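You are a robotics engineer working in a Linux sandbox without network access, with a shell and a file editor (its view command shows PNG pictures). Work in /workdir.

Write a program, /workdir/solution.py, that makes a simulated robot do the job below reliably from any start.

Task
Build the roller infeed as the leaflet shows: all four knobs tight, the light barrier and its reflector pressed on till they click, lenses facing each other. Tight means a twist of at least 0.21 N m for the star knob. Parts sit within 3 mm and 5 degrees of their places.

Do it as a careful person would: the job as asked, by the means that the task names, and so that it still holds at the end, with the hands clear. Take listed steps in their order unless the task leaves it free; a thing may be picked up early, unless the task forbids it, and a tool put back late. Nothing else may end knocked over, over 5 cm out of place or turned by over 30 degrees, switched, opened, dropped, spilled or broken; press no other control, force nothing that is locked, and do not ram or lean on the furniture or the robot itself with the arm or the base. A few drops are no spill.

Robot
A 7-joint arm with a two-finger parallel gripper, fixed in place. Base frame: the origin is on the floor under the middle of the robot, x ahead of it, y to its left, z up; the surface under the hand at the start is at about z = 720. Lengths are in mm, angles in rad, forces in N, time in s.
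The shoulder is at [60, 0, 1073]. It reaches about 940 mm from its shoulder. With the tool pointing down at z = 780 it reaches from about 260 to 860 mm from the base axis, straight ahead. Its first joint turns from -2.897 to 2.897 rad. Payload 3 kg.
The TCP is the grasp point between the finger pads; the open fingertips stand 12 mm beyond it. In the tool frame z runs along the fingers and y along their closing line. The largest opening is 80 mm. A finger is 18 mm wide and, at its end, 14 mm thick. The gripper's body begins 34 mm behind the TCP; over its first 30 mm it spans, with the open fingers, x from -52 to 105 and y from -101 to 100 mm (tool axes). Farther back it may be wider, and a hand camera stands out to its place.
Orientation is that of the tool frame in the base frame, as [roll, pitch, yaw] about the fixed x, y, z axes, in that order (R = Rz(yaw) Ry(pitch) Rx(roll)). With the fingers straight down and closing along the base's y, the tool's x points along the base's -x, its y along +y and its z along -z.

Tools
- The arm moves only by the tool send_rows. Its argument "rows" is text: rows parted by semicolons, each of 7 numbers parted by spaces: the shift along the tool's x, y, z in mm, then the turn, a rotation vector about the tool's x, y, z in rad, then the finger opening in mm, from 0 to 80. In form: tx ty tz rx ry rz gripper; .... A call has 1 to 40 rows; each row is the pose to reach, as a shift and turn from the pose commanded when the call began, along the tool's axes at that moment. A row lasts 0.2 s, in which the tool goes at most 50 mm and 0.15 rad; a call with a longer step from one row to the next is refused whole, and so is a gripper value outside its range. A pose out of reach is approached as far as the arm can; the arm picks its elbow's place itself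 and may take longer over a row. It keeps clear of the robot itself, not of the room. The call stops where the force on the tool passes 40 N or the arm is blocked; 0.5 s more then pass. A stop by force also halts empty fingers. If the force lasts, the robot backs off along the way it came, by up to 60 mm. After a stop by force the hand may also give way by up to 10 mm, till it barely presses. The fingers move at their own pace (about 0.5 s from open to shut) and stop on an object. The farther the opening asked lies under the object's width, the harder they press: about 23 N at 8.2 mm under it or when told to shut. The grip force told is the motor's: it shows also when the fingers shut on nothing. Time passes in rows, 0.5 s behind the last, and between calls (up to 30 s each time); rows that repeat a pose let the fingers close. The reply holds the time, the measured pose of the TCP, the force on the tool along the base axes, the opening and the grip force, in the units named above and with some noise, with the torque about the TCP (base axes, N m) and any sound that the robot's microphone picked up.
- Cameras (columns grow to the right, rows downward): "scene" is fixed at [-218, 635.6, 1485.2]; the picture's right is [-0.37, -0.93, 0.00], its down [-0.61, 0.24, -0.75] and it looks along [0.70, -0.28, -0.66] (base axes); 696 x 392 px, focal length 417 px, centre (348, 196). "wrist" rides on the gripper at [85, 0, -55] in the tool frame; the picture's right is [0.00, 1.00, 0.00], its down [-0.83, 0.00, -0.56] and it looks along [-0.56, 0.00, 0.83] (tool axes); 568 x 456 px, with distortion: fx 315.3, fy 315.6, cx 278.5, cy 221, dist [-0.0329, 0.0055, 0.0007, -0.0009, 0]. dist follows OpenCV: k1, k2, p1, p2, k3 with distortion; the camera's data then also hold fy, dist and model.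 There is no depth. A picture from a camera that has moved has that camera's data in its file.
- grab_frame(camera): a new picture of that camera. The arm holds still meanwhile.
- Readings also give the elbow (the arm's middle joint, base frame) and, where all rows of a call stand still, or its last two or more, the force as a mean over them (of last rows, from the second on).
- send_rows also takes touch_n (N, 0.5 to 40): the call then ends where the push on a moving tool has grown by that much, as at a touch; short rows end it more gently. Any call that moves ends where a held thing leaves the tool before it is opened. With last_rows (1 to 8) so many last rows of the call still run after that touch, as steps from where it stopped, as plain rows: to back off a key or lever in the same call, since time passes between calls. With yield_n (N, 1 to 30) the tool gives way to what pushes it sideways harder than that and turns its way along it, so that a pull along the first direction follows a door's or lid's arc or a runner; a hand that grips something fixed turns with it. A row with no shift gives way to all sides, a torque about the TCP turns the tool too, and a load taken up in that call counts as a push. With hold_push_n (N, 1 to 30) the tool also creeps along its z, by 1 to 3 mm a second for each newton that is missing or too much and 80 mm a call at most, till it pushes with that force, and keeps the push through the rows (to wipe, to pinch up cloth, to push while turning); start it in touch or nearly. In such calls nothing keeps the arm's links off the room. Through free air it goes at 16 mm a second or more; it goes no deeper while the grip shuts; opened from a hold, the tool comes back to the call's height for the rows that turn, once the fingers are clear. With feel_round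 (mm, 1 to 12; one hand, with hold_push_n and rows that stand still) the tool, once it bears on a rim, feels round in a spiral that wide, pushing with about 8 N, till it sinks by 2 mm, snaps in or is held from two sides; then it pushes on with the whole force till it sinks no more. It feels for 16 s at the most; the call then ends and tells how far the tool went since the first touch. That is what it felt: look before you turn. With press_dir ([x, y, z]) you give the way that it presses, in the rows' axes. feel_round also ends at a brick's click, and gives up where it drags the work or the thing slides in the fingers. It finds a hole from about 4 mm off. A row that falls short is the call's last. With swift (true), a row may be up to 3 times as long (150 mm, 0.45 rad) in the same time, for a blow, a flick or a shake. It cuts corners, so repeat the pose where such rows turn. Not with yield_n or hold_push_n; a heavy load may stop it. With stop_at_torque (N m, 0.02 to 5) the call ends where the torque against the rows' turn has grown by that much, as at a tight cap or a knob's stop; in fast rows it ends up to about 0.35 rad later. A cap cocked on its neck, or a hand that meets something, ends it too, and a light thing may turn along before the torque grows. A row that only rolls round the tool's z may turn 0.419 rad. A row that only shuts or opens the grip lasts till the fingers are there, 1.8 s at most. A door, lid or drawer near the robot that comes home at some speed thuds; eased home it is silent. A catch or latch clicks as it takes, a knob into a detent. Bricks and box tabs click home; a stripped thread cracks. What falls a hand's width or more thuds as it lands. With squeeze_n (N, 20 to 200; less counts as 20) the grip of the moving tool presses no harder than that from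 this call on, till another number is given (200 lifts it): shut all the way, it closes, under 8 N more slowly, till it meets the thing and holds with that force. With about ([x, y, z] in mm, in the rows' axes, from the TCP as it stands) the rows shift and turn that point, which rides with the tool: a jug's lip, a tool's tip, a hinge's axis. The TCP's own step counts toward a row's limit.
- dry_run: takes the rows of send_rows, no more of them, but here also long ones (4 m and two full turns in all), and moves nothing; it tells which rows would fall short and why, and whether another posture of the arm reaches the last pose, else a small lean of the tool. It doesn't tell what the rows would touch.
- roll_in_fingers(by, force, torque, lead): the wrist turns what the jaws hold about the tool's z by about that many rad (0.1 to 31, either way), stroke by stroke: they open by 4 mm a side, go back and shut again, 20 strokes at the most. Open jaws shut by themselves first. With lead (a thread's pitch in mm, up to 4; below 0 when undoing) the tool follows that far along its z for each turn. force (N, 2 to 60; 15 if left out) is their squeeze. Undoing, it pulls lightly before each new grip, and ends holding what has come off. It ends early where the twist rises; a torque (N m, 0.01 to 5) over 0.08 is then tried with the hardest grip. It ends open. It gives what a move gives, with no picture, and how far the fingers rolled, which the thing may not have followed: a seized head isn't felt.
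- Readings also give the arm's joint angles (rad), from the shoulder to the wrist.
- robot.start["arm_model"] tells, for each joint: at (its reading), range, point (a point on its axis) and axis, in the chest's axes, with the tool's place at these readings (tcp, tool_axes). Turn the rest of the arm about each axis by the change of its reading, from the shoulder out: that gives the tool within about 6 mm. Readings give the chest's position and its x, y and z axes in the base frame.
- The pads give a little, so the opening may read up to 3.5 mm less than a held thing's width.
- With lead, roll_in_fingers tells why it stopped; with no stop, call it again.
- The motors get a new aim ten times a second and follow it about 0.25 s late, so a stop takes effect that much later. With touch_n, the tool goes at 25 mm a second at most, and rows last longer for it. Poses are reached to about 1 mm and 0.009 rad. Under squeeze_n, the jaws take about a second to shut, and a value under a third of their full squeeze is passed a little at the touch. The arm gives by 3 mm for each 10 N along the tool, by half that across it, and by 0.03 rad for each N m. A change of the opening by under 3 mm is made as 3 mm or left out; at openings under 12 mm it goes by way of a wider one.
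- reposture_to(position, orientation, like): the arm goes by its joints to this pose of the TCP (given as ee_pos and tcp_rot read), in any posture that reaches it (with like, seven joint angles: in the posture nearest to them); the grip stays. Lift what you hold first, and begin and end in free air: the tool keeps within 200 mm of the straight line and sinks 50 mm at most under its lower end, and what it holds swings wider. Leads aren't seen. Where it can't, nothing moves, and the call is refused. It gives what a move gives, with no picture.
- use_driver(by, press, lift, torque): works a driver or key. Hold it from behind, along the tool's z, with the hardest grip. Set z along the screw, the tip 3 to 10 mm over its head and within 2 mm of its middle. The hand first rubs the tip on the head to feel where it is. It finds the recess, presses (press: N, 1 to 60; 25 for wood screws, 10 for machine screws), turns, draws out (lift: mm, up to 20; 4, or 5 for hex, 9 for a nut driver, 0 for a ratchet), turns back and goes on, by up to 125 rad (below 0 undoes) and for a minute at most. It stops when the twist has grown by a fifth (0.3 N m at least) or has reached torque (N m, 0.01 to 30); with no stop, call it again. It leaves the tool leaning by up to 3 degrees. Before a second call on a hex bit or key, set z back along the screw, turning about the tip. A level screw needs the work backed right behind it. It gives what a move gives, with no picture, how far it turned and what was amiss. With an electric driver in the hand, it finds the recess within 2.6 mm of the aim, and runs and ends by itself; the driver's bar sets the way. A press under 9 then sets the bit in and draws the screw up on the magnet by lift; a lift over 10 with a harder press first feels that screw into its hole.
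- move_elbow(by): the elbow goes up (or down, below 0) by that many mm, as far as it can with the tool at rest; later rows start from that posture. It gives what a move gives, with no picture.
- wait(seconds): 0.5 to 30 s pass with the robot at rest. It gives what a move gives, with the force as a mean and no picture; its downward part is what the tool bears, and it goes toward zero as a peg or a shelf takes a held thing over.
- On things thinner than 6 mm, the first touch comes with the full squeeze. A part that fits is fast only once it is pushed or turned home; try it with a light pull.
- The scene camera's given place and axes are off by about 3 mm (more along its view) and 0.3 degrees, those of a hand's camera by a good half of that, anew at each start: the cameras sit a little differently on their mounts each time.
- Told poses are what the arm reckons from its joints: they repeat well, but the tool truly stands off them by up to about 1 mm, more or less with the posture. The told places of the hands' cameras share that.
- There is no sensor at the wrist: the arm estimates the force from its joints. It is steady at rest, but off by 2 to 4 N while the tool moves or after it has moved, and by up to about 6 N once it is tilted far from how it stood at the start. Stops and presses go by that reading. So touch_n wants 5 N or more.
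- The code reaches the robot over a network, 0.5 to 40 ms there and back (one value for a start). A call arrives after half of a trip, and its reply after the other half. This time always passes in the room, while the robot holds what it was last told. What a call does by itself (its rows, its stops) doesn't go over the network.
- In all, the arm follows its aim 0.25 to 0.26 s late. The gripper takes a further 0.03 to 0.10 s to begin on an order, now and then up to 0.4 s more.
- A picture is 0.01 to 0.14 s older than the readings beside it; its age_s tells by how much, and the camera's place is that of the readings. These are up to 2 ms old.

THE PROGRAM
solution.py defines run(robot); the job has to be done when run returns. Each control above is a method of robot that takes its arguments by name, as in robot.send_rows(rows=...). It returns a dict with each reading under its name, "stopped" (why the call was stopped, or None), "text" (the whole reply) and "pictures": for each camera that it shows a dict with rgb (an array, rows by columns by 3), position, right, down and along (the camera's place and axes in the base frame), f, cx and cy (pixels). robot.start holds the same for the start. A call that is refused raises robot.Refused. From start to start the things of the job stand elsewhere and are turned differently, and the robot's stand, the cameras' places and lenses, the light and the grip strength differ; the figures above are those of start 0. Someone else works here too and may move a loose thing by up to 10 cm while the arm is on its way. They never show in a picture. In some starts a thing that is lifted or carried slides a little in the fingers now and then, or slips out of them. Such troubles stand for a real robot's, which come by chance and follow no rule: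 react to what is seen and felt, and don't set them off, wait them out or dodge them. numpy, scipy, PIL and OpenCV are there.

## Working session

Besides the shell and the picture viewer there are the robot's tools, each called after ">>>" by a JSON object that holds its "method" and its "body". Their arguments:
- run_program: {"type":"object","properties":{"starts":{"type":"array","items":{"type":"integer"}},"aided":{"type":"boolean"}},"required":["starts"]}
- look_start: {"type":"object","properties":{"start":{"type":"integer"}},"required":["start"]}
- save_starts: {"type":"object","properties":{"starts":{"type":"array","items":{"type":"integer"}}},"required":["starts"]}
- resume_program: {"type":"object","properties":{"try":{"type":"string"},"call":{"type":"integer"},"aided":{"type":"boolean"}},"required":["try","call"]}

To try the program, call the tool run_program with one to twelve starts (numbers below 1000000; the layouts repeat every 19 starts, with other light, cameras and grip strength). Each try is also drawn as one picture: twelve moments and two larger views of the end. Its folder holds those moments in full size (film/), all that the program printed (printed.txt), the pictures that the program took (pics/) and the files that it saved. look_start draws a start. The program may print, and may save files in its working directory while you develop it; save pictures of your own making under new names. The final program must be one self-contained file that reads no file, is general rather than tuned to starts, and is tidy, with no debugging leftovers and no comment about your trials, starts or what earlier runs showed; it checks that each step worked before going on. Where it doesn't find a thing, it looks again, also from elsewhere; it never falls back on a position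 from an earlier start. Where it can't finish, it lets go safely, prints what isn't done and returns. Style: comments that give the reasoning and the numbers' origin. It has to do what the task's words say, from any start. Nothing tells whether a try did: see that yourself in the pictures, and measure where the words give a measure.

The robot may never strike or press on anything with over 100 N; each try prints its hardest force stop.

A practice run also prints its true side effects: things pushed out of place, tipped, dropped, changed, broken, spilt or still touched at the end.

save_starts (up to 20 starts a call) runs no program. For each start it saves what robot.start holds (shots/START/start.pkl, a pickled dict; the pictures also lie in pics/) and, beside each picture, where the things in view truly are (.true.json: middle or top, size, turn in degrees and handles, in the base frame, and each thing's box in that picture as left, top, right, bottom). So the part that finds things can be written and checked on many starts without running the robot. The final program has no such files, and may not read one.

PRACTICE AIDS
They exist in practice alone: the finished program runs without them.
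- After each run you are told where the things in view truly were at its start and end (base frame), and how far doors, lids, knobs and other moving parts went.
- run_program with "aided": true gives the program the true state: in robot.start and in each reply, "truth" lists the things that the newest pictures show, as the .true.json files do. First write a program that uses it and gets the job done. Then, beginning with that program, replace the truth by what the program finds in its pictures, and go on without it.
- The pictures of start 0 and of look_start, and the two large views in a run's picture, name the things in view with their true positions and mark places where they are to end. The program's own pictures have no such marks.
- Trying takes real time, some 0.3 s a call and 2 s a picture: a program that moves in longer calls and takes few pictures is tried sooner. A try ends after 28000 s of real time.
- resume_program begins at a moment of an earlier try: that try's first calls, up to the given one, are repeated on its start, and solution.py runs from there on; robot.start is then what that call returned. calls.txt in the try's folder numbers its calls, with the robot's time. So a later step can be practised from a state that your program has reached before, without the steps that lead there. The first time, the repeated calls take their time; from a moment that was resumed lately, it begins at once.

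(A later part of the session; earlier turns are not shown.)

View /workdir/v/s0.png

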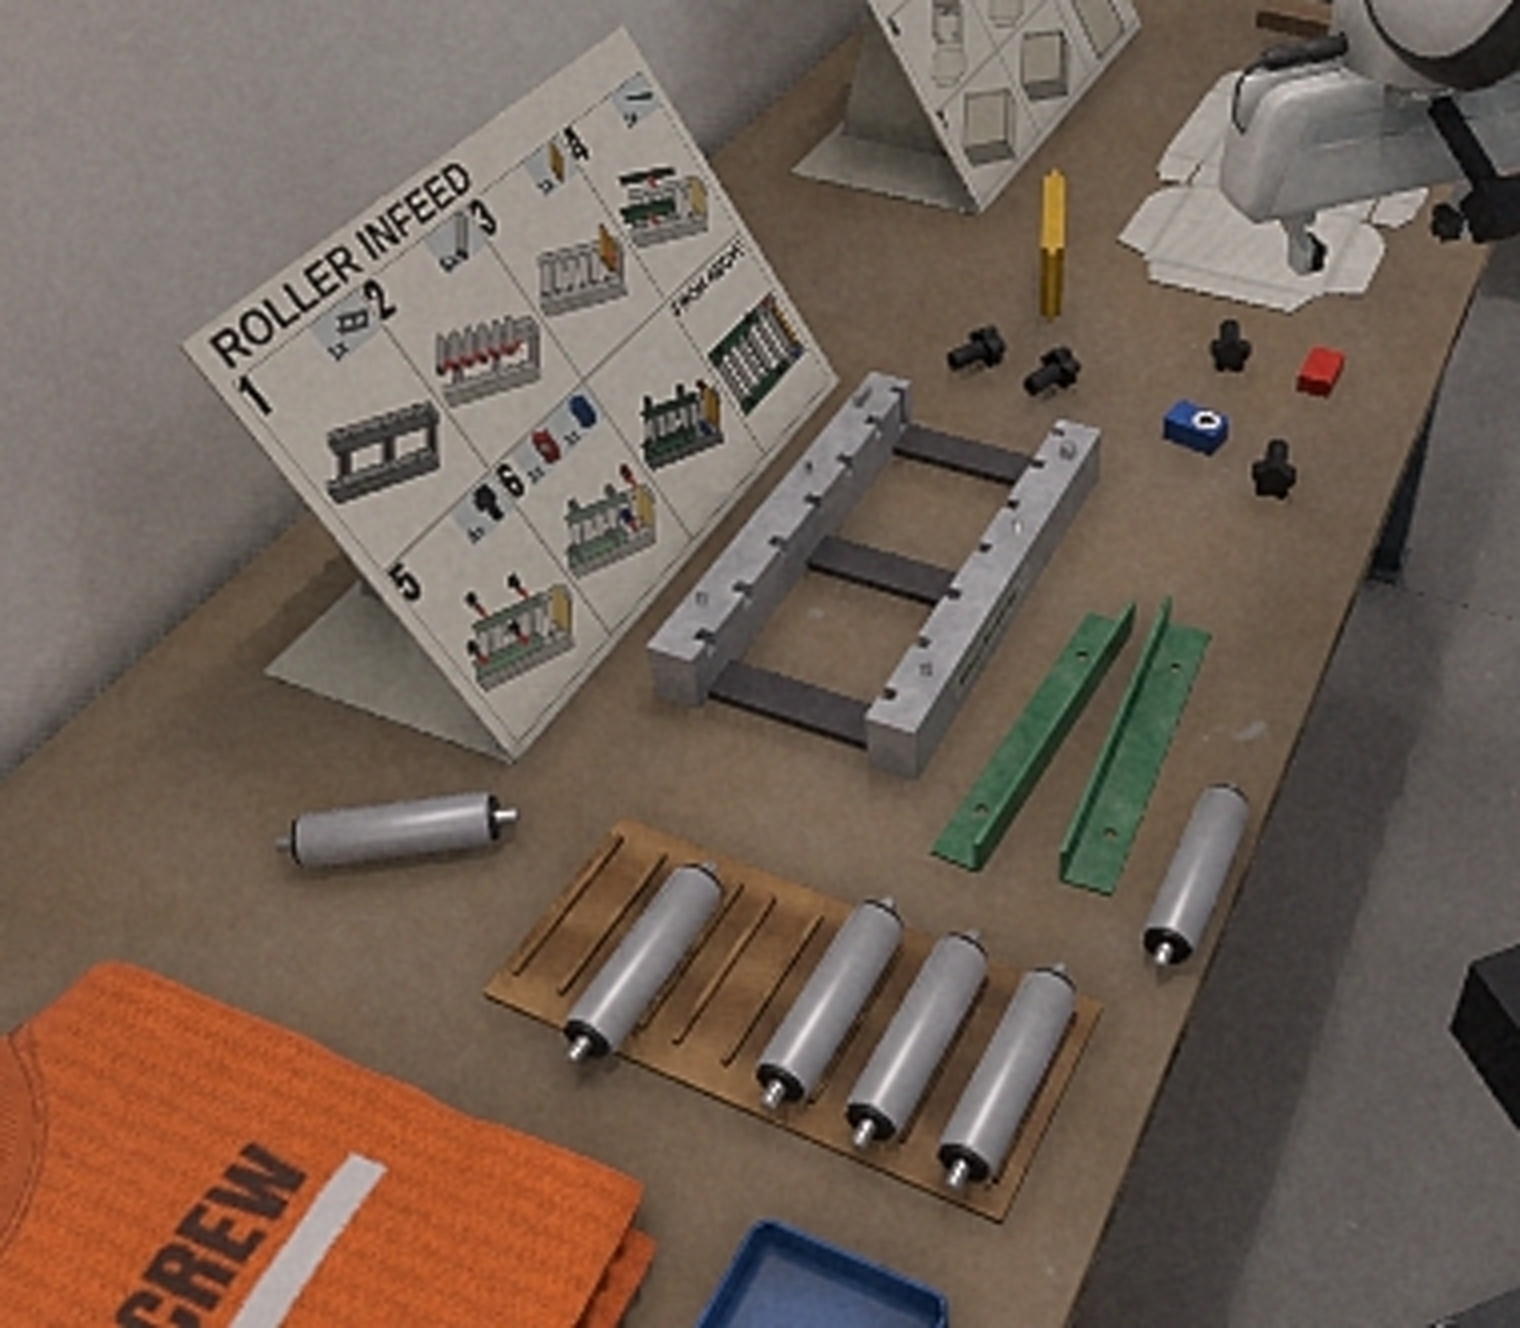

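View /workdir/v/sheet0.png

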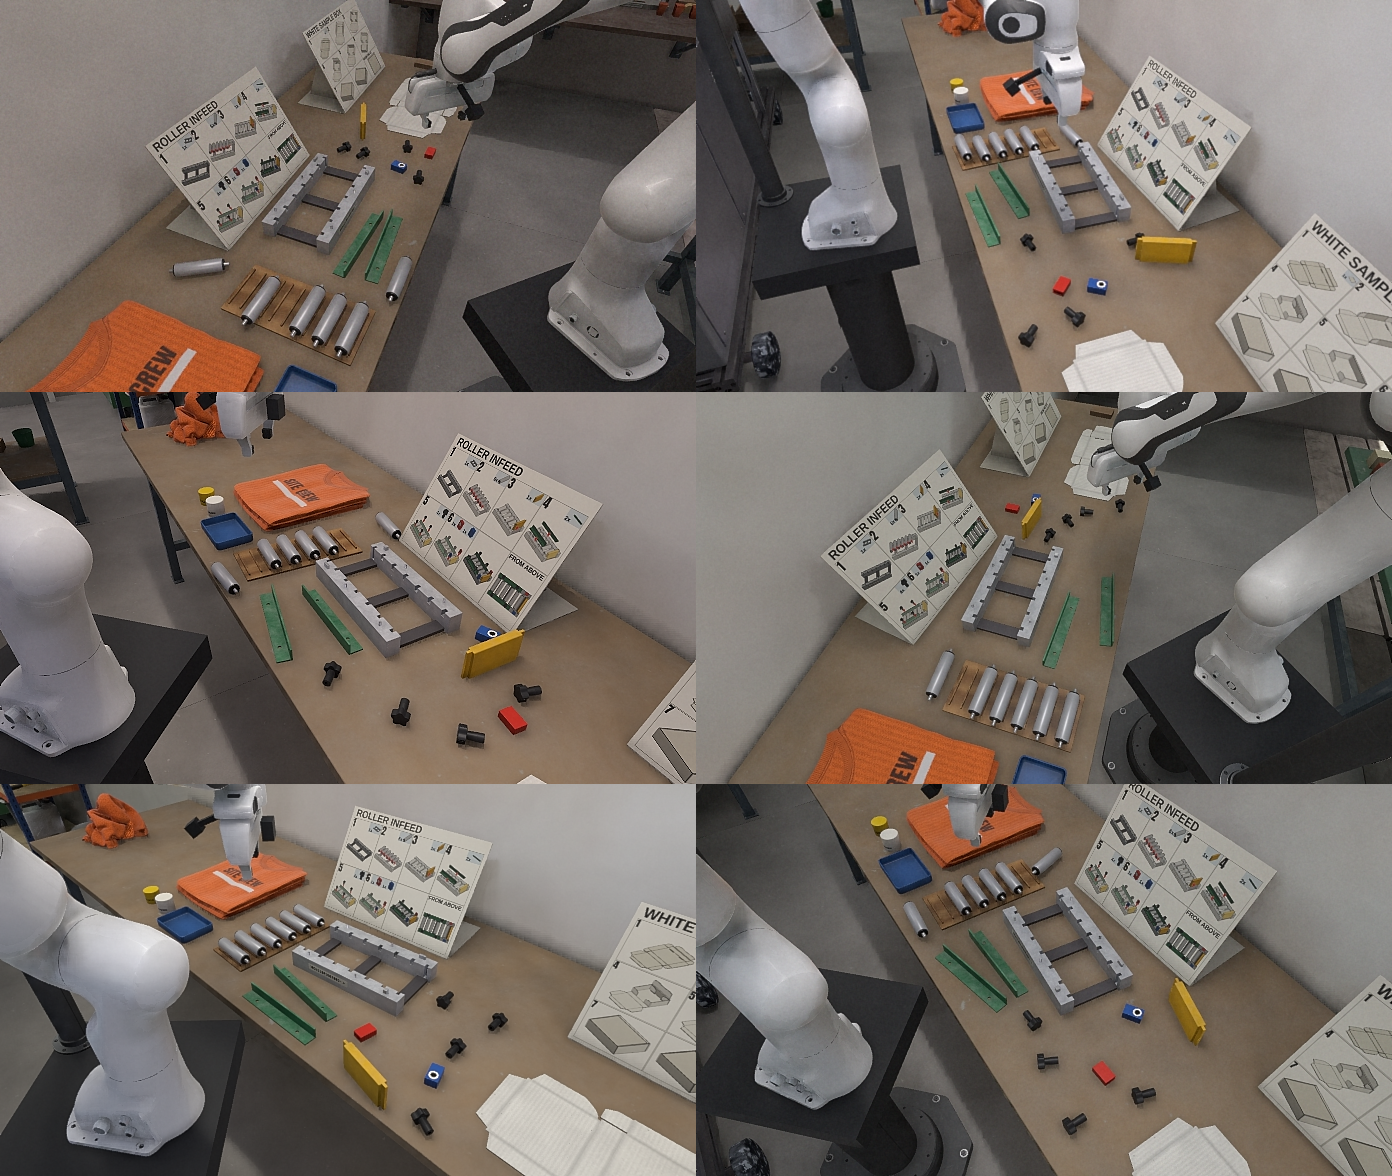

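View /workdir/v/sheet6.png

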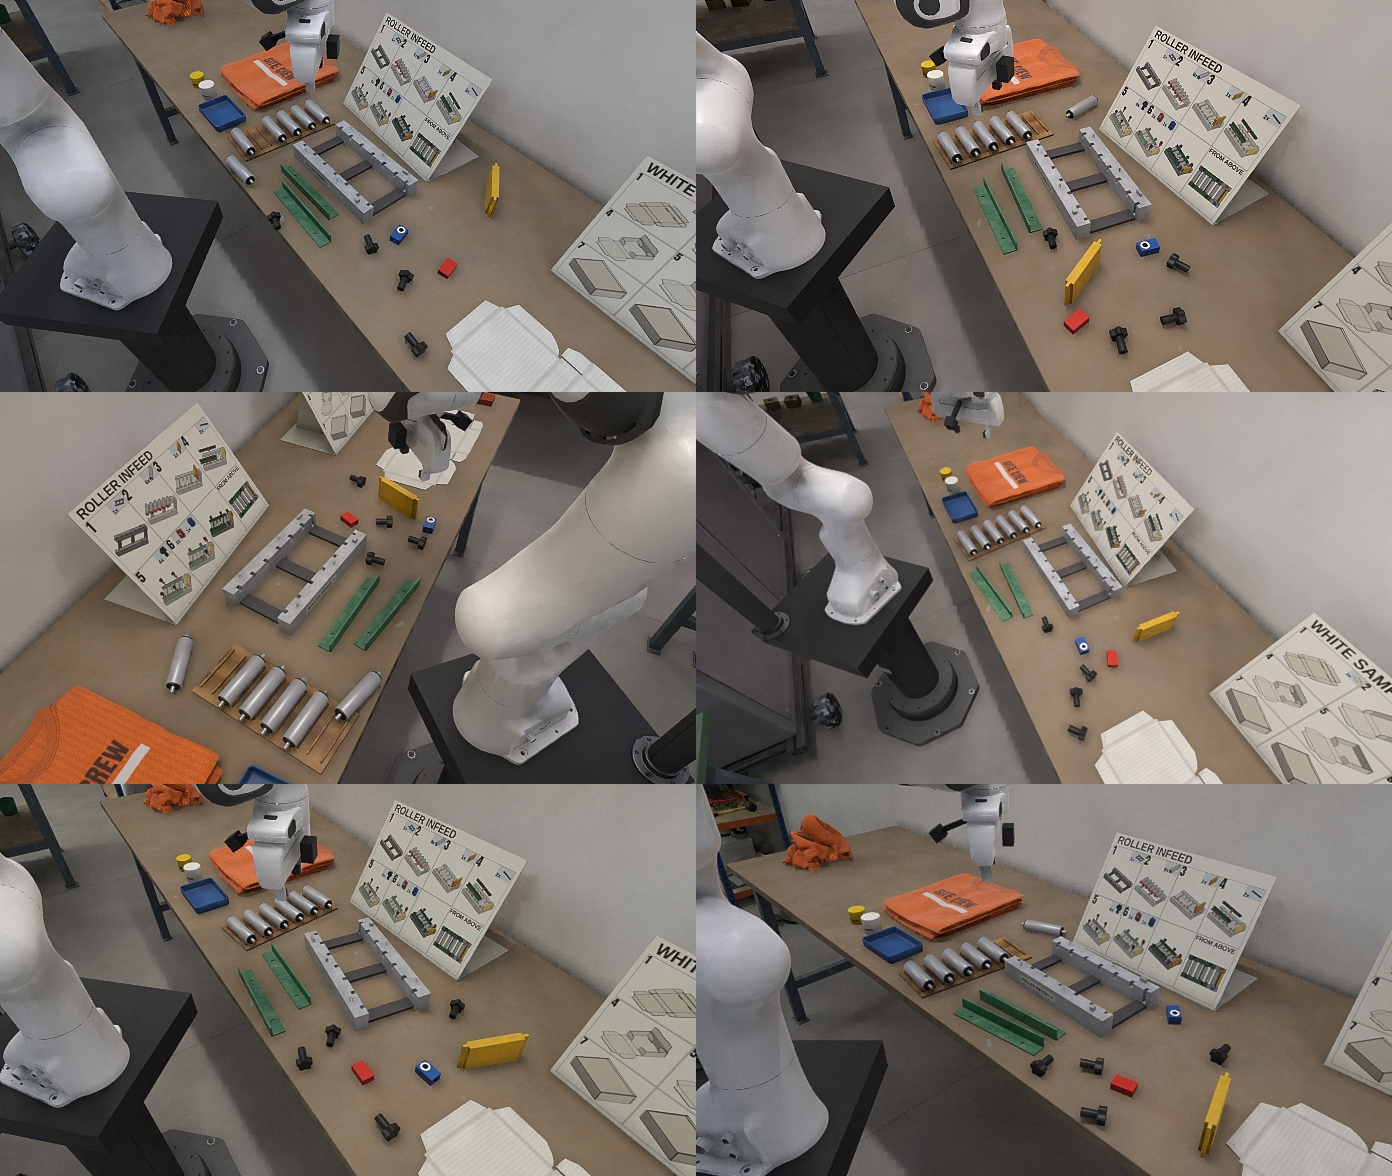

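View /workdir/v/sheet12.png

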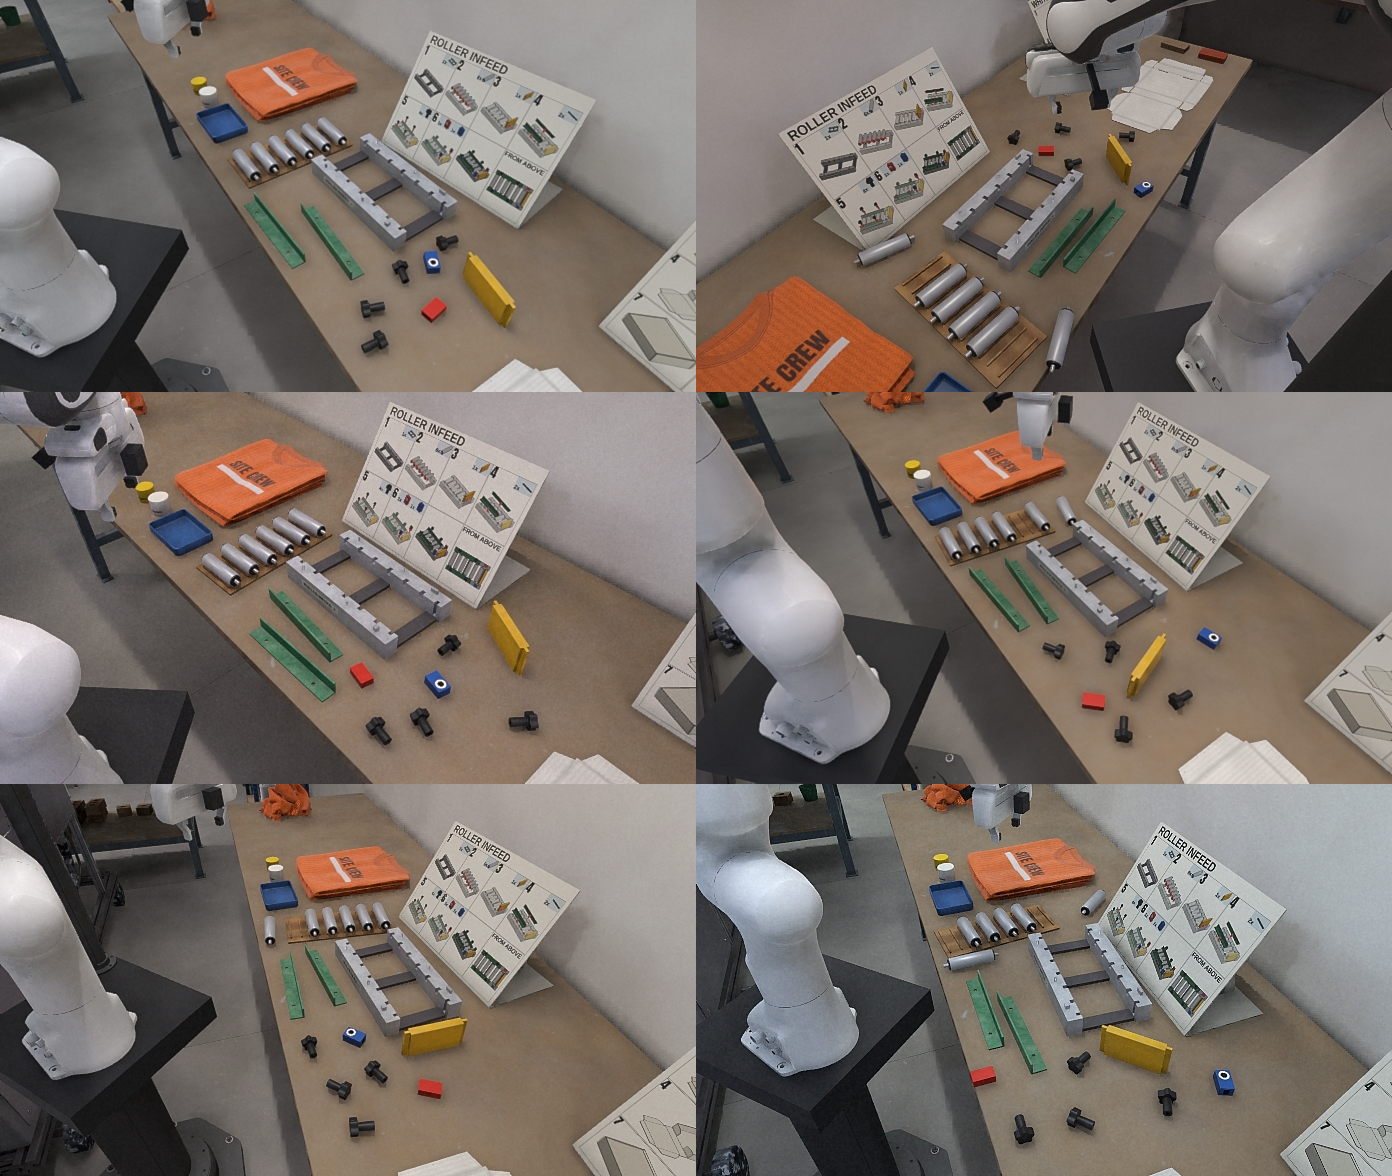

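```bash
cd /workdir; python3 -c "
import json,pickle,numpy as np
for i in range(19):
    s=pickle.load(open(f'shots/{i}/start.pkl','rb'))
    t=json.load(open(f'shots/{i}/pics/000_scene.true.json'))['things']
    fr=[x for x in t if x['name']=='roller frame'][0]
    c=np.array(fr['centre'][:2]);a=np.radians(fr['yaw']);R=np.array([[np.cos(a),np.sin(a)],[-np.sin(a),np.cos(a)]])
    print('==',i,'ee',s['ee_pos'],s['tcp_rot'],'chest',s['chest position'],'frame',fr['centre'],fr['yaw'],fr['size'],'r=%.0f'%np.hypot(c[0]-60,c[1]),'base in frame',(R@(-c)).round(), len(t))
    print('   ',' | '.join('%s %s z%d y%d t%d r%d'%(x['name'][:2]+x['name'][-2:],(R@(np.array(x['centre'][:2])-c)).round().astype(int),x['centre'][2],(x['yaw']-fr['yaw']+180)%360-180,x['tilt'],np.hypot(x['centre'][0]-60,x['centre'][1])) for x in t if x is not fr))
"
```

```text
== 0 ee [468.1, 127.2, 987.9] [-3.141, 0.0, 3.141] chest [0.2, -0.1, 1072.9] frame [574.0, 394.0, 748.0] -45.0 [310.0, 180.0, 57.0] r=648 base in frame [-127. -684.] 16
    roer [-317 -220] z741 y89 t0 r482 | roer [-317 -170] z741 y89 t0 r526 | roer [-316 -120] z741 y89 t0 r571 | roer [-160 -266] z735 y-90 t0 r383 | roer [-333  -19] z741 y89 t7 r670 | roer [-312  159] z735 y33 t0 r832 | guil [ -90 -142] z734 y-4 t0 r499 | guil [ -76 -204] z734 y-177 t0 r438 | enop [389  41] z753 y111 t0 r831 | stob [ 339 -129] z735 y18 t90 r664 | stob [247  49] z735 y152 t90 r767 | stob [ 205 -205] z735 y11 t90 r524 | stob [243 -15] z735 y160 t90 r707 | lier [ 228 -138] z730 y-10 t90 r593 | reor [ 337 -204] z728 y-91 t90 r608
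== 1 ee [501.2, -134.1, 1051.5] [3.141, 0.0, -3.141] chest [0.2, 0.1, 1072.8] frame [604.0, -27.0, 748.0] -91.0 [310.0, 180.0, 57.0] r=545 base in frame [ -16. -604.] 16
    roer [-272 -259] z741 y93 t0 r382 | roer [-250 -207] z741 y94 t0 r409 | roer [-253 -157] z741 y94 t0 r453 | roer [-257 -108] z741 y94 t0 r498 | roer [-260  -58] z741 y94 t0 r543 | roer [-251   73] z735 y99 t0 r659 | guil [ -44 -179] z734 y-173 t0 r366 | guil [  34 -267] z734 y-176 t0 r281 | enop [307 107] z753 y159 t0 r728 | stob [ 174 -181] z735 y11 t90 r410 | stob [ 426 -253] z735 y135 t90 r531 | stob [ 408 -152] z735 y-153 t90 r578 | stob [240  66] z735 y-83 t90 r662 | lier [345 -74] z730 y148 t90 r594 | reor [ 320 -147] z728 y-133 t90 r520
== 2 ee [221.6, 418.4, 1067.7] [-3.142, 0.0, -3.14] chest [-0.0, -0.0, 1073.2] frame [472.0, 436.0, 748.0] 133.0 [310.0, 180.0, 57.0] r=600 base in frame [  3. 643.] 16
    roer [232 285] z735 y95 t0 r413 | roer [272 161] z741 y-93 t0 r536 | roer [269 111] z741 y-93 t0 r576 | roer [266  61] z741 y-93 t0 r617 | roer [264  11] z741 y-93 t0 r660 | roer [ 262 -177] z735 y-97 t42 r831 | guil [ -2 132] z734 y-180 t0 r468 | guil [ 38 241] z734 y-12 t0 r365 | enop [-265  -73] z753 y178 t0 r708 | stob [-353  -80] z735 y-107 t90 r747 | stob [-283  138] z735 y-46 t90 r521 | stob [-378   70] z735 y-133 t90 r629 | stob [-153  208] z735 y134 t90 r406 | lier [-205 -119] z730 y-64 t90 r736 | reor [-384  -16] z728 y-95 t90 r704
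== 3 ee [488.2, 50.1, 979.3] [3.142, 0.002, 3.141] chest [0.1, 0.0, 1073.1] frame [491.0, 352.0, 748.0] -45.0 [310.0, 180.0, 57.0] r=556 base in frame [ -98. -596.] 16
    roer [-301 -226] z741 y90 t0 r409 | roer [-301 -176] z741 y90 t0 r449 | roer [-301 -127] z741 y90 t0 r492 | roer [-300  -76] z741 y90 t0 r536 | roer [-300  -27] z741 y90 t0 r580 | roer [-289   87] z735 y93 t0 r681 | guil [ -83 -153] z734 y178 t0 r401 | guil [  14 -252] z734 y11 t0 r309 | enop [257  39] z753 y84 t0 r669 | stob [ 416 -213] z735 y-166 t90 r582 | stob [299 -70] z735 y-137 t90 r599 | stob [ 360 -114] z735 y-80 t90 r605 | stob [218 -28] z735 y173 t90 r593 | lier [367  62] z730 y-81 t90 r746 | reor [308 124] z728 y-180 t90 r768
== 4 ee [207.5, 337.4, 1047.3] [3.141, 0.0, -3.142] chest [-0.0, 0.1, 1073.0] frame [434.0, 405.0, 748.0] -39.0 [310.0, 180.0, 57.0] r=551 base in frame [ -82. -588.] 16
    roer [-299 -157] z741 y81 t0 r472 | roer [-291 -107] z741 y81 t0 r511 | roer [-284  -58] z741 y81 t0 r551 | roer [-276   -9] z741 y81 t0 r592 | roer [-269   41] z741 y81 t0 r635 | roer [-261   91] z741 y81 t0 r679 | guil [ -60 -154] z734 y-14 t0 r396 | guil [ -56 -247] z734 y173 t0 r303 | enop [ 208 -282] z753 y-108 t0 r362 | stob [ 343 -292] z735 y-31 t90 r458 | stob [ 306 -108] z735 y-94 t90 r558 | stob [342  15] z735 y-97 t90 r679 | stob [220  19] z735 y89 t90 r623 | lier [ 305 -188] z730 y10 t90 r497 | reor [ 132 -175] z728 y163 t90 r411
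== 5 ee [272.5, 428.7, 1030.4] [3.141, 0.0, 3.141] chest [0.0, -0.0, 1073.0] frame [451.0, 391.0, 748.0] -52.0 [310.0, 180.0, 57.0] r=553 base in frame [  30. -596.] 16
    roer [-250 -287] z735 y92 t125 r411 | roer [-268 -169] z741 y94 t0 r506 | roer [-272 -119] z741 y94 t0 r547 | roer [-275  -69] z741 y94 t0 r589 | roer [-279  -19] z741 y94 t0 r632 | roer [-295  103] z738 y28 t3 r745 | guil [ -42 -154] z734 y8 t0 r409 | guil [ -24 -232] z734 y-161 t0 r330 | enop [280 146] z753 y79 t0 r726 | stob [ 245 -164] z735 y69 t90 r423 | stob [390 -30] z735 y79 t90 r611 | stob [ 142 -153] z735 y-171 t90 r402 | stob [ 380 -174] z735 y96 t90 r488 | lier [224  52] z730 y129 t90 r621 | reor [316 -75] z728 y-80 t90 r534
== 6 ee [399.9, 353.7, 1036.9] [-3.142, 0.0, -3.14] chest [0.1, -0.2, 1073.0] frame [483.0, 378.0, 748.0] -45.0 [310.0, 180.0, 57.0] r=567 base in frame [ -74. -609.] 16
    roer [-282 -182] z741 y87 t0 r458 | roer [-187 -242] z735 y-87 t0 r359 | roer [-276  -81] z741 y87 t0 r543 | roer [-274  -32] z741 y87 t0 r586 | roer [-272   18] z741 y87 t0 r632 | roer [-269   68] z741 y87 t0 r677 | guil [ -17 -133] z734 y1 t0 r433 | guil [  38 -194] z734 y179 t0 r379 | enop [285 226] z753 y-142 t0 r852 | stob [ 336 -122] z735 y-63 t90 r576 | stob [ 215 -117] z735 y158 t90 r512 | stob [  27 -257] z735 y-17 t90 r314 | stob [ 449 -199] z735 y177 t90 r605 | lier [235 -45] z730 y-164 t90 r586 | reor [368 -21] z728 y-167 t90 r676
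== 7 ee [407.3, 287.5, 1000.9] [3.141, 0.0, -3.14] chest [-0.2, 0.1, 1073.1] frame [587.0, 396.0, 748.0] -49.0 [310.0, 180.0, 57.0] r=659 base in frame [ -86. -703.] 16
    roer [-241 -269] z741 y97 t0 r434 | roer [-247 -220] z741 y97 t0 r481 | roer [-253 -171] z741 y97 t0 r528 | roer [-259 -121] z741 y97 t0 r576 | roer [-265  -72] z741 y97 t0 r625 | roer [-287  133] z735 y-157 t0 r826 | guil [ -12 -157] z734 y-2 t0 r502 | guil [  23 -234] z734 y-179 t0 r428 | enop [ 257 -124] z753 y-145 t0 r614 | stob [ 142 -143] z735 y-12 t90 r547 | stob [ 404 -121] z735 y-14 t90 r701 | stob [400 -10] z735 y-97 t90 r786 | stob [300  72] z735 y30 t90 r807 | lier [235  38] z730 y-6 t90 r750 | reor [ 336 -174] z728 y19 t90 r616
== 8 ee [45.6, -434.9, 1000.6] [-3.142, 0.0, 3.141] chest [0.1, -0.1, 1072.9] frame [291.0, -472.0, 748.0] -141.0 [310.0, 180.0, 57.0] r=525 base in frame [ -71. -550.] 16
    roer [-207 -283] z739 y82 t4 r246 | roer [-298 -226] z741 y90 t0 r338 | roer [-297 -176] z741 y90 t0 r380 | roer [-297 -126] z741 y90 t0 r425 | roer [-296  -76] z741 y90 t0 r471 | roer [-328   57] z735 y-59 t0 r607 | guil [ -36 -161] z734 y2 t0 r360 | guil [   5 -233] z734 y-4 t0 r304 | enop [327 -85] z753 y-15 t0 r616 | stob [248 -89] z735 y123 t90 r559 | stob [ 120 -137] z735 y-81 t90 r444 | stob [ 227 -192] z735 y95 t90 r470 | stob [360  56] z735 y86 t90 r742 | lier [ 300 -192] z730 y102 t90 r526 | reor [215  -7] z728 y163 t90 r604
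== 9 ee [440.5, -202.6, 1060.9] [-3.141, 0.002, 3.14] chest [0.0, 0.0, 1073.0] frame [304.0, -553.0, 748.0] -135.0 [310.0, 180.0, 57.0] r=604 base in frame [-176. -606.] 16
    roer [-254 -254] z741 y95 t0 r311 | roer [-258 -204] z741 y95 t0 r361 | roer [-263 -154] z741 y95 t0 r411 | roer [-267 -105] z741 y95 t0 r461 | roer [-272  -54] z741 y95 t0 r511 | roer [-277   -6] z741 y95 t0 r560 | guil [ -11 -182] z734 y-4 t0 r433 | guil [ -30 -262] z734 y-173 t0 r356 | enop [303  98] z753 y176 t0 r842 | stob [ 327 -132] z735 y-168 t90 r695 | stob [ 372 -190] z735 y-26 t90 r698 | stob [ 149 -159] z735 y169 t90 r546 | stob [ 441 -228] z735 y-140 t90 r739 | lier [ 254 -103] z730 y82 t90 r660 | reor [322 -50] z728 y-119 t90 r745
== 10 ee [392.2, 286.2, 1011.8] [3.14, -0.002, 3.138] chest [0.1, -0.1, 1073.0] frame [522.0, 370.0, 748.0] 124.0 [310.0, 180.0, 57.0] r=592 base in frame [-15. 640.] 16
    roer [266 228] z741 y-73 t0 r479 | roer [281 181] z741 y-73 t0 r525 | roer [296 133] z741 y-73 t0 r572 | roer [311  86] z741 y-73 t0 r619 | roer [326  37] z741 y-73 t0 r667 | roer [341 -10] z741 y-73 t0 r715 | guil [ 62 173] z734 y7 t0 r431 | guil [ 11 246] z734 y-175 t0 r349 | enop [-327 -125] z753 y169 t0 r766 | stob [-185  210] z735 y-9 t90 r403 | stob [-377  128] z735 y12 t90 r567 | stob [-193 -133] z735 y130 t90 r736 | stob [-159  141] z735 y147 t90 r462 | lier [-308    4] z730 y105 t90 r640 | reor [-259  117] z728 y-83 t90 r517
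== 11 ee [363.7, 425.3, 1012.4] [-3.141, 0.0, -3.142] chest [-0.0, -0.0, 1073.0] frame [552.0, 421.0, 748.0] -49.0 [310.0, 180.0, 57.0] r=648 base in frame [ -44. -693.] 16
    roer [-265 -257] z741 y85 t0 r468 | roer [-261 -208] z741 y85 t0 r509 | roer [-258 -158] z741 y85 t0 r551 | roer [-253 -108] z741 y85 t0 r593 | roer [-249  -58] z741 y85 t0 r638 | roer [-265  125] z735 y-64 t0 r815 | guil [  -9 -160] z734 y8 t0 r487 | guil [  -3 -229] z734 y-169 t0 r418 | enop [ 428 -118] z753 y-159 t0 r684 | stob [ 147 -234] z735 y100 t90 r440 | stob [344  40] z735 y96 t90 r771 | stob [ 206 -168] z735 y-146 t90 r523 | stob [ 290 -251] z735 y-144 t90 r494 | lier [208  75] z730 y45 t90 r753 | reor [ 277 -160] z728 y108 t90 r563
== 12 ee [148.6, 436.6, 1060.4] [3.141, 0.0, 3.142] chest [-0.1, -0.1, 1073.0] frame [554.0, 433.0, 748.0] -42.0 [310.0, 180.0, 57.0] r=657 base in frame [-122. -692.] 16
    roer [-260 -214] z741 y88 t0 r474 | roer [-259 -164] z741 y88 t0 r520 | roer [-257 -114] z741 y88 t0 r567 | roer [-254  -65] z741 y88 t0 r613 | roer [-252  -14] z741 y88 t0 r661 | roer [-250   36] z741 y88 t0 r709 | guil [  52 -177] z734 y-6 t0 r492 | guil [ -43 -263] z734 y179 t0 r390 | enop [341 -25] z753 y-102 t0 r754 | stob [ 240 -212] z735 y65 t90 r542 | stob [ 295 -255] z735 y-97 t90 r543 | stob [ 211 -117] z735 y-22 t90 r608 | stob [207  13] z735 y74 t90 r723 | lier [225 -50] z730 y58 t90 r674 | reor [ 307 -122] z728 y-174 t90 r654
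== 13 ee [452.7, 174.2, 1029.5] [-3.141, 0.0, 3.141] chest [-0.1, 0.1, 1072.9] frame [497.0, 300.0, 748.0] -44.0 [310.0, 180.0, 57.0] r=530 base in frame [-149. -561.] 16
    roer [-234 -255] z735 y107 t0 r293 | roer [-290 -145] z741 y80 t0 r417 | roer [-281  -96] z741 y80 t0 r457 | roer [-272  -47] z741 y80 t0 r500 | roer [-263    3] z741 y80 t0 r545 | roer [-256  170] z735 y-115 t72 r705 | guil [ -23 -136] z734 y-2 t0 r392 | guil [  25 -194] z734 y177 t0 r350 | enop [ 264 -132] z753 y-41 t0 r535 | stob [ 391 -100] z735 y115 t90 r650 | stob [325  68] z735 y-78 t90 r728 | stob [223 162] z735 y14 t90 r756 | stob [210 -32] z735 y-34 t90 r580 | lier [ 220 -224] z730 y69 t90 r439 | reor [221  59] z728 y-149 t90 r664
== 14 ee [72.8, 371.2, 1033.7] [-3.141, 0.0, 3.141] chest [0.1, -0.0, 1073.1] frame [461.0, 493.0, 748.0] -47.0 [310.0, 180.0, 57.0] r=635 base in frame [  46. -673.] 16
    roer [-252 -198] z741 y95 t0 r548 | roer [-257 -149] z741 y95 t0 r590 | roer [-261 -100] z741 y95 t0 r634 | roer [-265  -50] z741 y95 t0 r678 | roer [-270    0] z741 y95 t0 r724 | roer [-275   50] z741 y95 t0 r769 | guil [ -15 -148] z734 y-3 t0 r491 | guil [  45 -225] z734 y-177 t0 r406 | enop [279 105] z753 y64 t0 r758 | stob [214  17] z735 y-87 t90 r659 | stob [ 302 -138] z735 y-19 t90 r536 | stob [405 -11] z735 y-125 t90 r695 | stob [ 269 -204] z735 y-8 t90 r462 | lier [261 -60] z730 y79 t90 r595 | reor [ 158 -147] z728 y80 t90 r487
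== 15 ee [329.1, 453.2, 1069.6] [-3.14, 0.0, -3.141] chest [0.0, -0.1, 1073.0] frame [450.0, 450.0, 748.0] -44.0 [310.0, 180.0, 57.0] r=595 base in frame [ -11. -636.] 16
    roer [-299 -230] z741 y82 t0 r492 | roer [-292 -181] z741 y82 t0 r525 | roer [-286 -132] z741 y82 t0 r561 | roer [-279  -81] z741 y82 t0 r599 | roer [-246  105] z735 y71 t0 r752 | roer [-265   17] z741 y82 t0 r679 | guil [ -55 -143] z734 y-6 t0 r459 | guil [ -75 -221] z734 y1 t0 r388 | enop [270 -84] z753 y-161 t0 r563 | stob [ 197 -111] z735 y-55 t90 r511 | stob [ 123 -204] z735 y-150 t90 r401 | stob [353 -69] z735 y85 t90 r615 | stob [ 336 -200] z735 y135 t90 r498 | lier [287  88] z730 y101 t90 r728 | reor [ 262 -208] z728 y137 t90 r450
== 16 ee [59.3, 400.4, 1049.2] [-3.14, 0.0, -3.14] chest [0.2, 0.1, 1073.1] frame [492.0, 477.0, 748.0] -41.0 [310.0, 180.0, 57.0] r=644 base in frame [ -58. -683.] 16
    roer [-310 -229] z735 y-102 t0 r510 | roer [-299 -109] z741 y80 t0 r606 | roer [-290  -60] z741 y80 t0 r645 | roer [-281  -10] z741 y80 t0 r687 | roer [-272   39] z741 y80 t0 r729 | roer [-265   88] z741 y80 t0 r773 | guil [ -82 -144] z734 y1 t0 r504 | guil [ -72 -231] z734 y172 t0 r416 | enop [214 -10] z753 y175 t0 r672 | stob [ 139 -245] z735 y-3 t90 r426 | stob [ 246 -226] z735 y-140 t90 r491 | stob [ 241 -145] z735 y19 t90 r559 | stob [ 334 -214] z735 y75 t90 r552 | lier [ 138 -151] z730 y-51 t90 r514 | reor [304 -67] z728 y-35 t90 r658
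== 17 ee [199.7, 522.9, 994.4] [-3.141, 0.0, 3.141] chest [0.2, 0.1, 1073.1] frame [447.0, 403.0, 748.0] -49.0 [310.0, 180.0, 57.0] r=559 base in frame [  11. -602.] 16
    roer [-134 -233] z735 y-175 t0 r371 | roer [-245 -220] z741 y100 t0 r448 | roer [-254 -172] z741 y100 t0 r490 | roer [-262 -122] z741 y100 t0 r535 | roer [-271  -72] z741 y100 t0 r581 | roer [-301  136] z735 y-136 t0 r776 | guil [ 116 -176] z734 y5 t0 r385 | guil [  35 -236] z734 y-177 t0 r321 | enop [248  10] z753 y138 t0 r599 | stob [ 354 -130] z735 y46 t90 r523 | stob [232 -89] z735 y120 t90 r501 | stob [362  22] z735 y-24 t90 r656 | stob [ 341 -229] z735 y-180 t90 r438 | lier [347 142] z730 y-108 t90 r758 | reor [ 212 -270] z728 y3 t90 r328
== 18 ee [291.4, 421.3, 974.1] [3.142, 0.0, -3.141] chest [0.1, 0.1, 1073.2] frame [577.0, 399.0, 748.0] -48.0 [310.0, 180.0, 57.0] r=653 base in frame [ -90. -696.] 16
    roer [-230 -242] z741 y92 t0 r447 | roer [-233 -193] z741 y92 t0 r493 | roer [-235 -143] z741 y92 t0 r541 | roer [-237  -92] z741 y92 t0 r589 | roer [-239  -42] z741 y92 t0 r637 | roer [-355  115] z735 y-36 t18 r825 | guil [   1 -159] z734 y6 t0 r494 | guil [  18 -226] z734 y-172 t0 r430 | enop [298 142] z753 y-107 t0 r865 | stob [ 339 -219] z735 y-101 t90 r581 | stob [ 292 -145] z735 y141 t90 r610 | stob [235  36] z735 y68 t90 r743 | stob [ 169 -151] z735 y64 t90 r545 | lier [310 -32] z730 y160 t90 r716 | reor [416 -99] z728 y8 t90 r722
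```

>>> {"method": "look_start", "body": {"start": 14}}

```text
clock: 0.0
ee_pos: [72.8, 371.2, 1033.7]
tcp_rot: [-3.141, 0.0, 3.141]
force: [0.0, 0.0, 0.0]
ft_torque: [0.0, 0.0, 0.0]
finger_gap: 80.0
grip_force: 0.1
joint angles: [1.292, -0.517, 0.239, 2.672, 0.141, 0.977, 1.422]
elbow: [16.9, -78.0, 1386.9]
chest position: [0.1, -0.0, 1073.1]
chest axes: [[1.0, 0.0, 0.0], [0.0, 1.0, 0.0], [0.0, 0.0, 1.0]]
pictures: runs/002_start14/pics/000_scene.png, runs/002_start14/pics/000_wrist.png
```

View /workdir/runs/002_start14/pics/000_scene.png

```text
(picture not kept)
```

```bash
mkdir -p /workdir/dev; cd /workdir; cat > dev/explib.py <<'EOF'
import numpy as np, cv2, pickle, time
from scipy.spatial.transform import Rotation as Rot
CAM_P=np.array([85.,0,-55]); CAM_R=np.array([[0,1,0],[-0.8275,0,-0.5615],[-0.5615,0,0.8275]]).T
def unit(v): v=np.asarray(v,float); return v/np.linalg.norm(v)
def Rz(a): return Rot.from_rotvec([0,0,a]).as_matrix()
def down(yaw,lean=0):
    # yaw: heading the camera looks toward; lean: fingers lean toward the heading
    return Rz(yaw)@Rot.from_rotvec([0,-lean,0]).as_matrix()@np.diag([-1.,1,-1])
class Arm:
    def __init__(s,robot):
        s.r=robot; s.last=robot.start; s.grip=80; s.shots=[]; s.upd(robot.start); s.cp,s.cR=s.p.copy(),s.R.copy()
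    def upd(s,o):
        s.last=o
        if 'ee_pos' in o:
            s.p=np.array(o['ee_pos'],float); s.R=Rot.from_euler('xyz',o['tcp_rot']).as_matrix()
        return o
    def move(s,p,R=None,grip=None,v=40,w=0.13,hold=1,**kw):
        p=np.asarray(p,float); R=s.R if R is None else R
        if grip is not None: s.grip=grip
        d=s.R.T@(p-s.p); rv=Rot.from_matrix(s.R.T@R).as_rotvec()
        n=int(max(1,np.ceil(max(np.linalg.norm(d)/v,np.linalg.norm(rv)/w))))
        n=min(n,40-hold)
        rows=[np.r_[d*k/n,rv*k/n,s.grip] for k in range(1,n+1)]
        rows+= [rows[-1]]*hold
        t=time.time()
        o=s.upd(s.r.send_rows(rows=';'.join(' '.join('%.4f'%x for x in r) for r in rows),**kw))
        print('move',n,'err',(s.p-p).round(1),np.round(Rot.from_matrix(R.T@s.R).as_rotvec(),3),'stop',o['stopped'],'F',o['force'],'T',o['ft_torque'],'gap',o['finger_gap'],o['grip_force'],'q',o['joint angles'],'pics',list(o.get('pictures',{})),'t %.1f'%(time.time()-t),o['clock'])
        return o
    def look(s,target,dist,yaw,lean):
        R=down(yaw,lean); along=R@CAM_R[:,2]
        s.move(np.asarray(target)-along*dist-R@CAM_P,R)
        return s.snap()
    def snap(s,cam='wrist'):
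        o=s.r.grab_frame(camera=cam); pic=dict(o['pictures'][cam]); pic['truth']=o.get('truth'); pic['p']=s.p; pic['R']=s.R; pic['cam']=cam
        s.shots.append(pic); return o
    def save(s): pickle.dump(s.shots,open('shots.pkl','wb'))
EOF
cat > dev/e1.py <<'EOF'
def run(robot):
    a=Arm(robot)
    T=robot.start['truth']; print(T)
    T=T if isinstance(T,list) else T['things']
    fr=[t for t in T if t['name']=='roller frame'][0]
    c=np.array(fr['centre']); c[2]=720; y=np.radians(fr['yaw']); F=Rz(y)
    W=lambda x,yy,z: c+F@np.array([x,yy,z])
    h=y+np.pi/2
    o=a.look(W(0,0,45),330,h,-0.3); print(o['text']); print(o.keys())
    print(a.last['text'])
    a.snap('scene')
    a.look(W(0,230,150),330,h,0.35)
    for x in (-140,-45,45,140):
        a.look(W(x,260,190),190,h,0.35)
    for x in (140,45,-45,-140):
        a.look(W(x,195,75),190,h,0.25)
    a.look(W(0,0,45),260,h,-0.5)
    for x in (-100,0,100,140):
        a.look(W(x,70,45),170,h,-0.3)
    for x in (140,100,0,-100):
        a.look(W(x,-70,45),170,h,-0.3)
    a.save()
EOF
cat dev/explib.py dev/e1.py > solution.py
```

```text
(no output)
```

>>> {"method": "run_program", "body": {"starts": [0], "aided": true}}

```text
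start 0: the program ran to its end; ended at 29 s after 39 calls; force stops 0; side effects: none; picture: runs/003_start0/film.png
truly, at the start (base frame, mm): roller frame middle [574.0, 394.0, 748.0], turned -45.0 degrees; roller middle [194.0, 463.0, 741.0], turned 44.0 degrees; roller middle [230.0, 498.0, 741.0], turned 44.0 degrees; roller middle [266.0, 533.0, 741.0], turned 44.0 degrees; roller middle [273.0, 319.0, 735.0], turned -135.0 degrees; roller middle [325.0, 616.0, 741.0], turned 44.0 degrees; roller middle [466.0, 727.0, 735.0], turned -12.0 degrees; guide rail middle [410.0, 357.0, 734.0], turned -49.0 degrees; guide rail middle [376.0, 304.0, 734.0], turned 138.0 degrees; end stop middle [878.0, 148.0, 753.0], turned 66.0 degrees; star knob middle [722.0, 63.0, 735.0], turned -27.0 degrees; star knob middle [784.0, 254.0, 735.0], turned 107.0 degrees; star knob middle [574.0, 104.0, 735.0], turned -34.0 degrees; star knob middle [735.0, 212.0, 735.0], turned 115.0 degrees; light barrier middle [638.0, 135.0, 730.0], turned -55.0 degrees; reflector middle [668.0, 11.0, 728.0], turned -136.0 degrees
truly, at the end (base frame, mm): roller frame middle [574.0, 394.0, 748.0], turned -45.0 degrees; roller middle [194.0, 463.0, 741.0], turned 44.0 degrees; roller middle [230.0, 498.0, 741.0], turned 44.0 degrees; roller middle [266.0, 533.0, 741.0], turned 44.0 degrees; roller middle [273.0, 319.0, 735.0], turned -135.0 degrees; roller middle [325.0, 616.0, 741.0], turned 44.0 degrees; roller middle [466.0, 727.0, 735.0], turned -12.0 degrees; guide rail middle [410.0, 357.0, 734.0], turned -49.0 degrees; guide rail middle [376.0, 304.0, 734.0], turned 138.0 degrees; end stop middle [878.0, 148.0, 753.0], turned 66.0 degrees; star knob middle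 [722.0, 63.0, 735.0], turned -27.0 degrees; star knob middle [784.0, 254.0, 735.0], turned 107.0 degrees; star knob middle [574.0, 104.0, 735.0], turned -34.0 degrees; star knob middle [735.0, 212.0, 735.0], turned 115.0 degrees; light barrier middle [638.0, 135.0, 730.0], turned -55.0 degrees; reflector middle [668.0, 11.0, 728.0], turned -136.0 degrees
 1.213, 0.197, 0.435, -0.106, 1.159, -0.215] pics [] t 0.3 9.7
move 4 err [-0.2 -0.4  0.7] [ 0.003  0.002 -0.002] stop None F [-1.4, 0.6, 0.2] T [0.01, -0.1, 0.1] gap 79.9 0.0 q [0.419, 0.995, 0.129, 1.068, -0.049, 0.843, -0.283] pics [] t 0.3 11.6
move 3 err [-0.3 -0.   0. ] [ 0.003  0.002 -0.002] stop None F [-1.2, 0.7, -0.6] T [-0.07, -0.07, 0.16] gap 79.9 0.1 q [0.532, 0.899, 0.12, 1.248, -0.075, 0.756, -0.141] pics [] t 0.3 13.1
move 3 err [0.1 0.1 0.2] [ 0.002  0.002 -0.   ] stop None F [-2.3, 0.5, 0.6] T [-0.02, -0.22, 0.04] gap 79.9 0.1 q [0.653, 0.86, 0.11, 1.318, -0.103, 0.721, -0.002] pics [] t 0.3 14.4
move 3 err [0.2 0.1 0.2] [-0.003 -0.007  0.004] stop None F [-1.8, 1.4, 0.5] T [-0.07, -0.12, 0.13] gap 79.9 0.0 q [0.784, 0.86, 0.099, 1.318, -0.133, 0.714, 0.145] pics [] t 0.3 15.8
move 6 err [0.8 0.1 0.2] [-0.    -0.001  0.002] stop None F [-1.9, 0.2, 1.2] T [-0.1, -0.17, 0.12] gap 79.9 0.0 q [0.632, 0.923, 0.079, 0.963, -0.106, 1.756, -0.08] pics [] t 0.4 17.7
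move 4 err [-0.8 -0.6 -0.8] [-0.004  0.007 -0.005] stop None F [-1.8, -0.2, 0.2] T [0.08, -0.18, 0.16] gap 79.9 0.1 q [0.747, 1.101, 0.115, 0.864, -0.091, 1.489, 0.047] pics [] t 0.3 19.2
move 3 err [-0.   0.1  1.6] [ 0.002  0.004 -0.002] stop None F [-1.6, 0.1, 0.8] T [0.04, -0.13, 0.05] gap 79.9 0.0 q [0.641, 1.133, 0.084, 0.798, -0.108, 1.515, -0.077] pics [] t 0.3 20.6
move 3 err [-10.2   6.3   0.2] [-0.001 -0.005  0.004] stop None F [-1.7, -1.3, 0.5] T [0.09, -0.21, 0.13] gap 79.9 0.1 q [0.555, 1.339, 0.054, 0.424, -0.112, 1.667, -0.201] pics [] t 0.4 22.5
move 2 err [-33.7  27.5   0.1] [-0.003 -0.005  0.004] stop None F [-1.1, -0.2, -0.6] T [-0.09, -0.13, 0.04] gap 79.9 0.0 q [0.545, 1.323, 0.049, 0.454, -0.11, 1.655, -0.211] pics [] t 0.3 24.0
move 4 err [-0.5 -0.2 -0. ] [ 0.004 -0.001  0.002] stop None F [-2.6, 0.6, 0.9] T [-0.07, -0.22, 0.08] gap 79.9 0.1 q [0.428, 0.672, 0.021, 1.635, -0.129, 1.121, -0.265] pics [] t 0.4 25.9
move 1 err [0.3 0.5 0.5] [-0.001  0.004 -0.003] stop None F [-0.8, 0.6, -0.6] T [-0.17, -0.2, 0.03] gap 79.9 0.0 q [0.466, 0.642, 0.044, 1.682, -0.12, 1.112, -0.215] pics [] t 0.2 26.8
move 3 err [-0.4  0.4 -0.3] [ 0.001 -0.003 -0.002] stop None F [-1.9, -0.2, 0.4] T [0.0, -0.22, 0.19] gap 79.9 0.0 q [0.567, 0.585, 0.096, 1.787, -0.105, 1.07, -0.068] pics [] t 0.3 28.1
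move 3 err [ 0.5  0.7 -0.2] [ 0.001 -0.002 -0.001] stop None F [-1.1, -0.7, 0.0] T [0.15, -0.22, 0.06] gap 79.9 0.1 q [0.672, 0.578, 0.152, 1.808, -0.086, 1.063, 0.079] pics [] t 0.3 29.5
```

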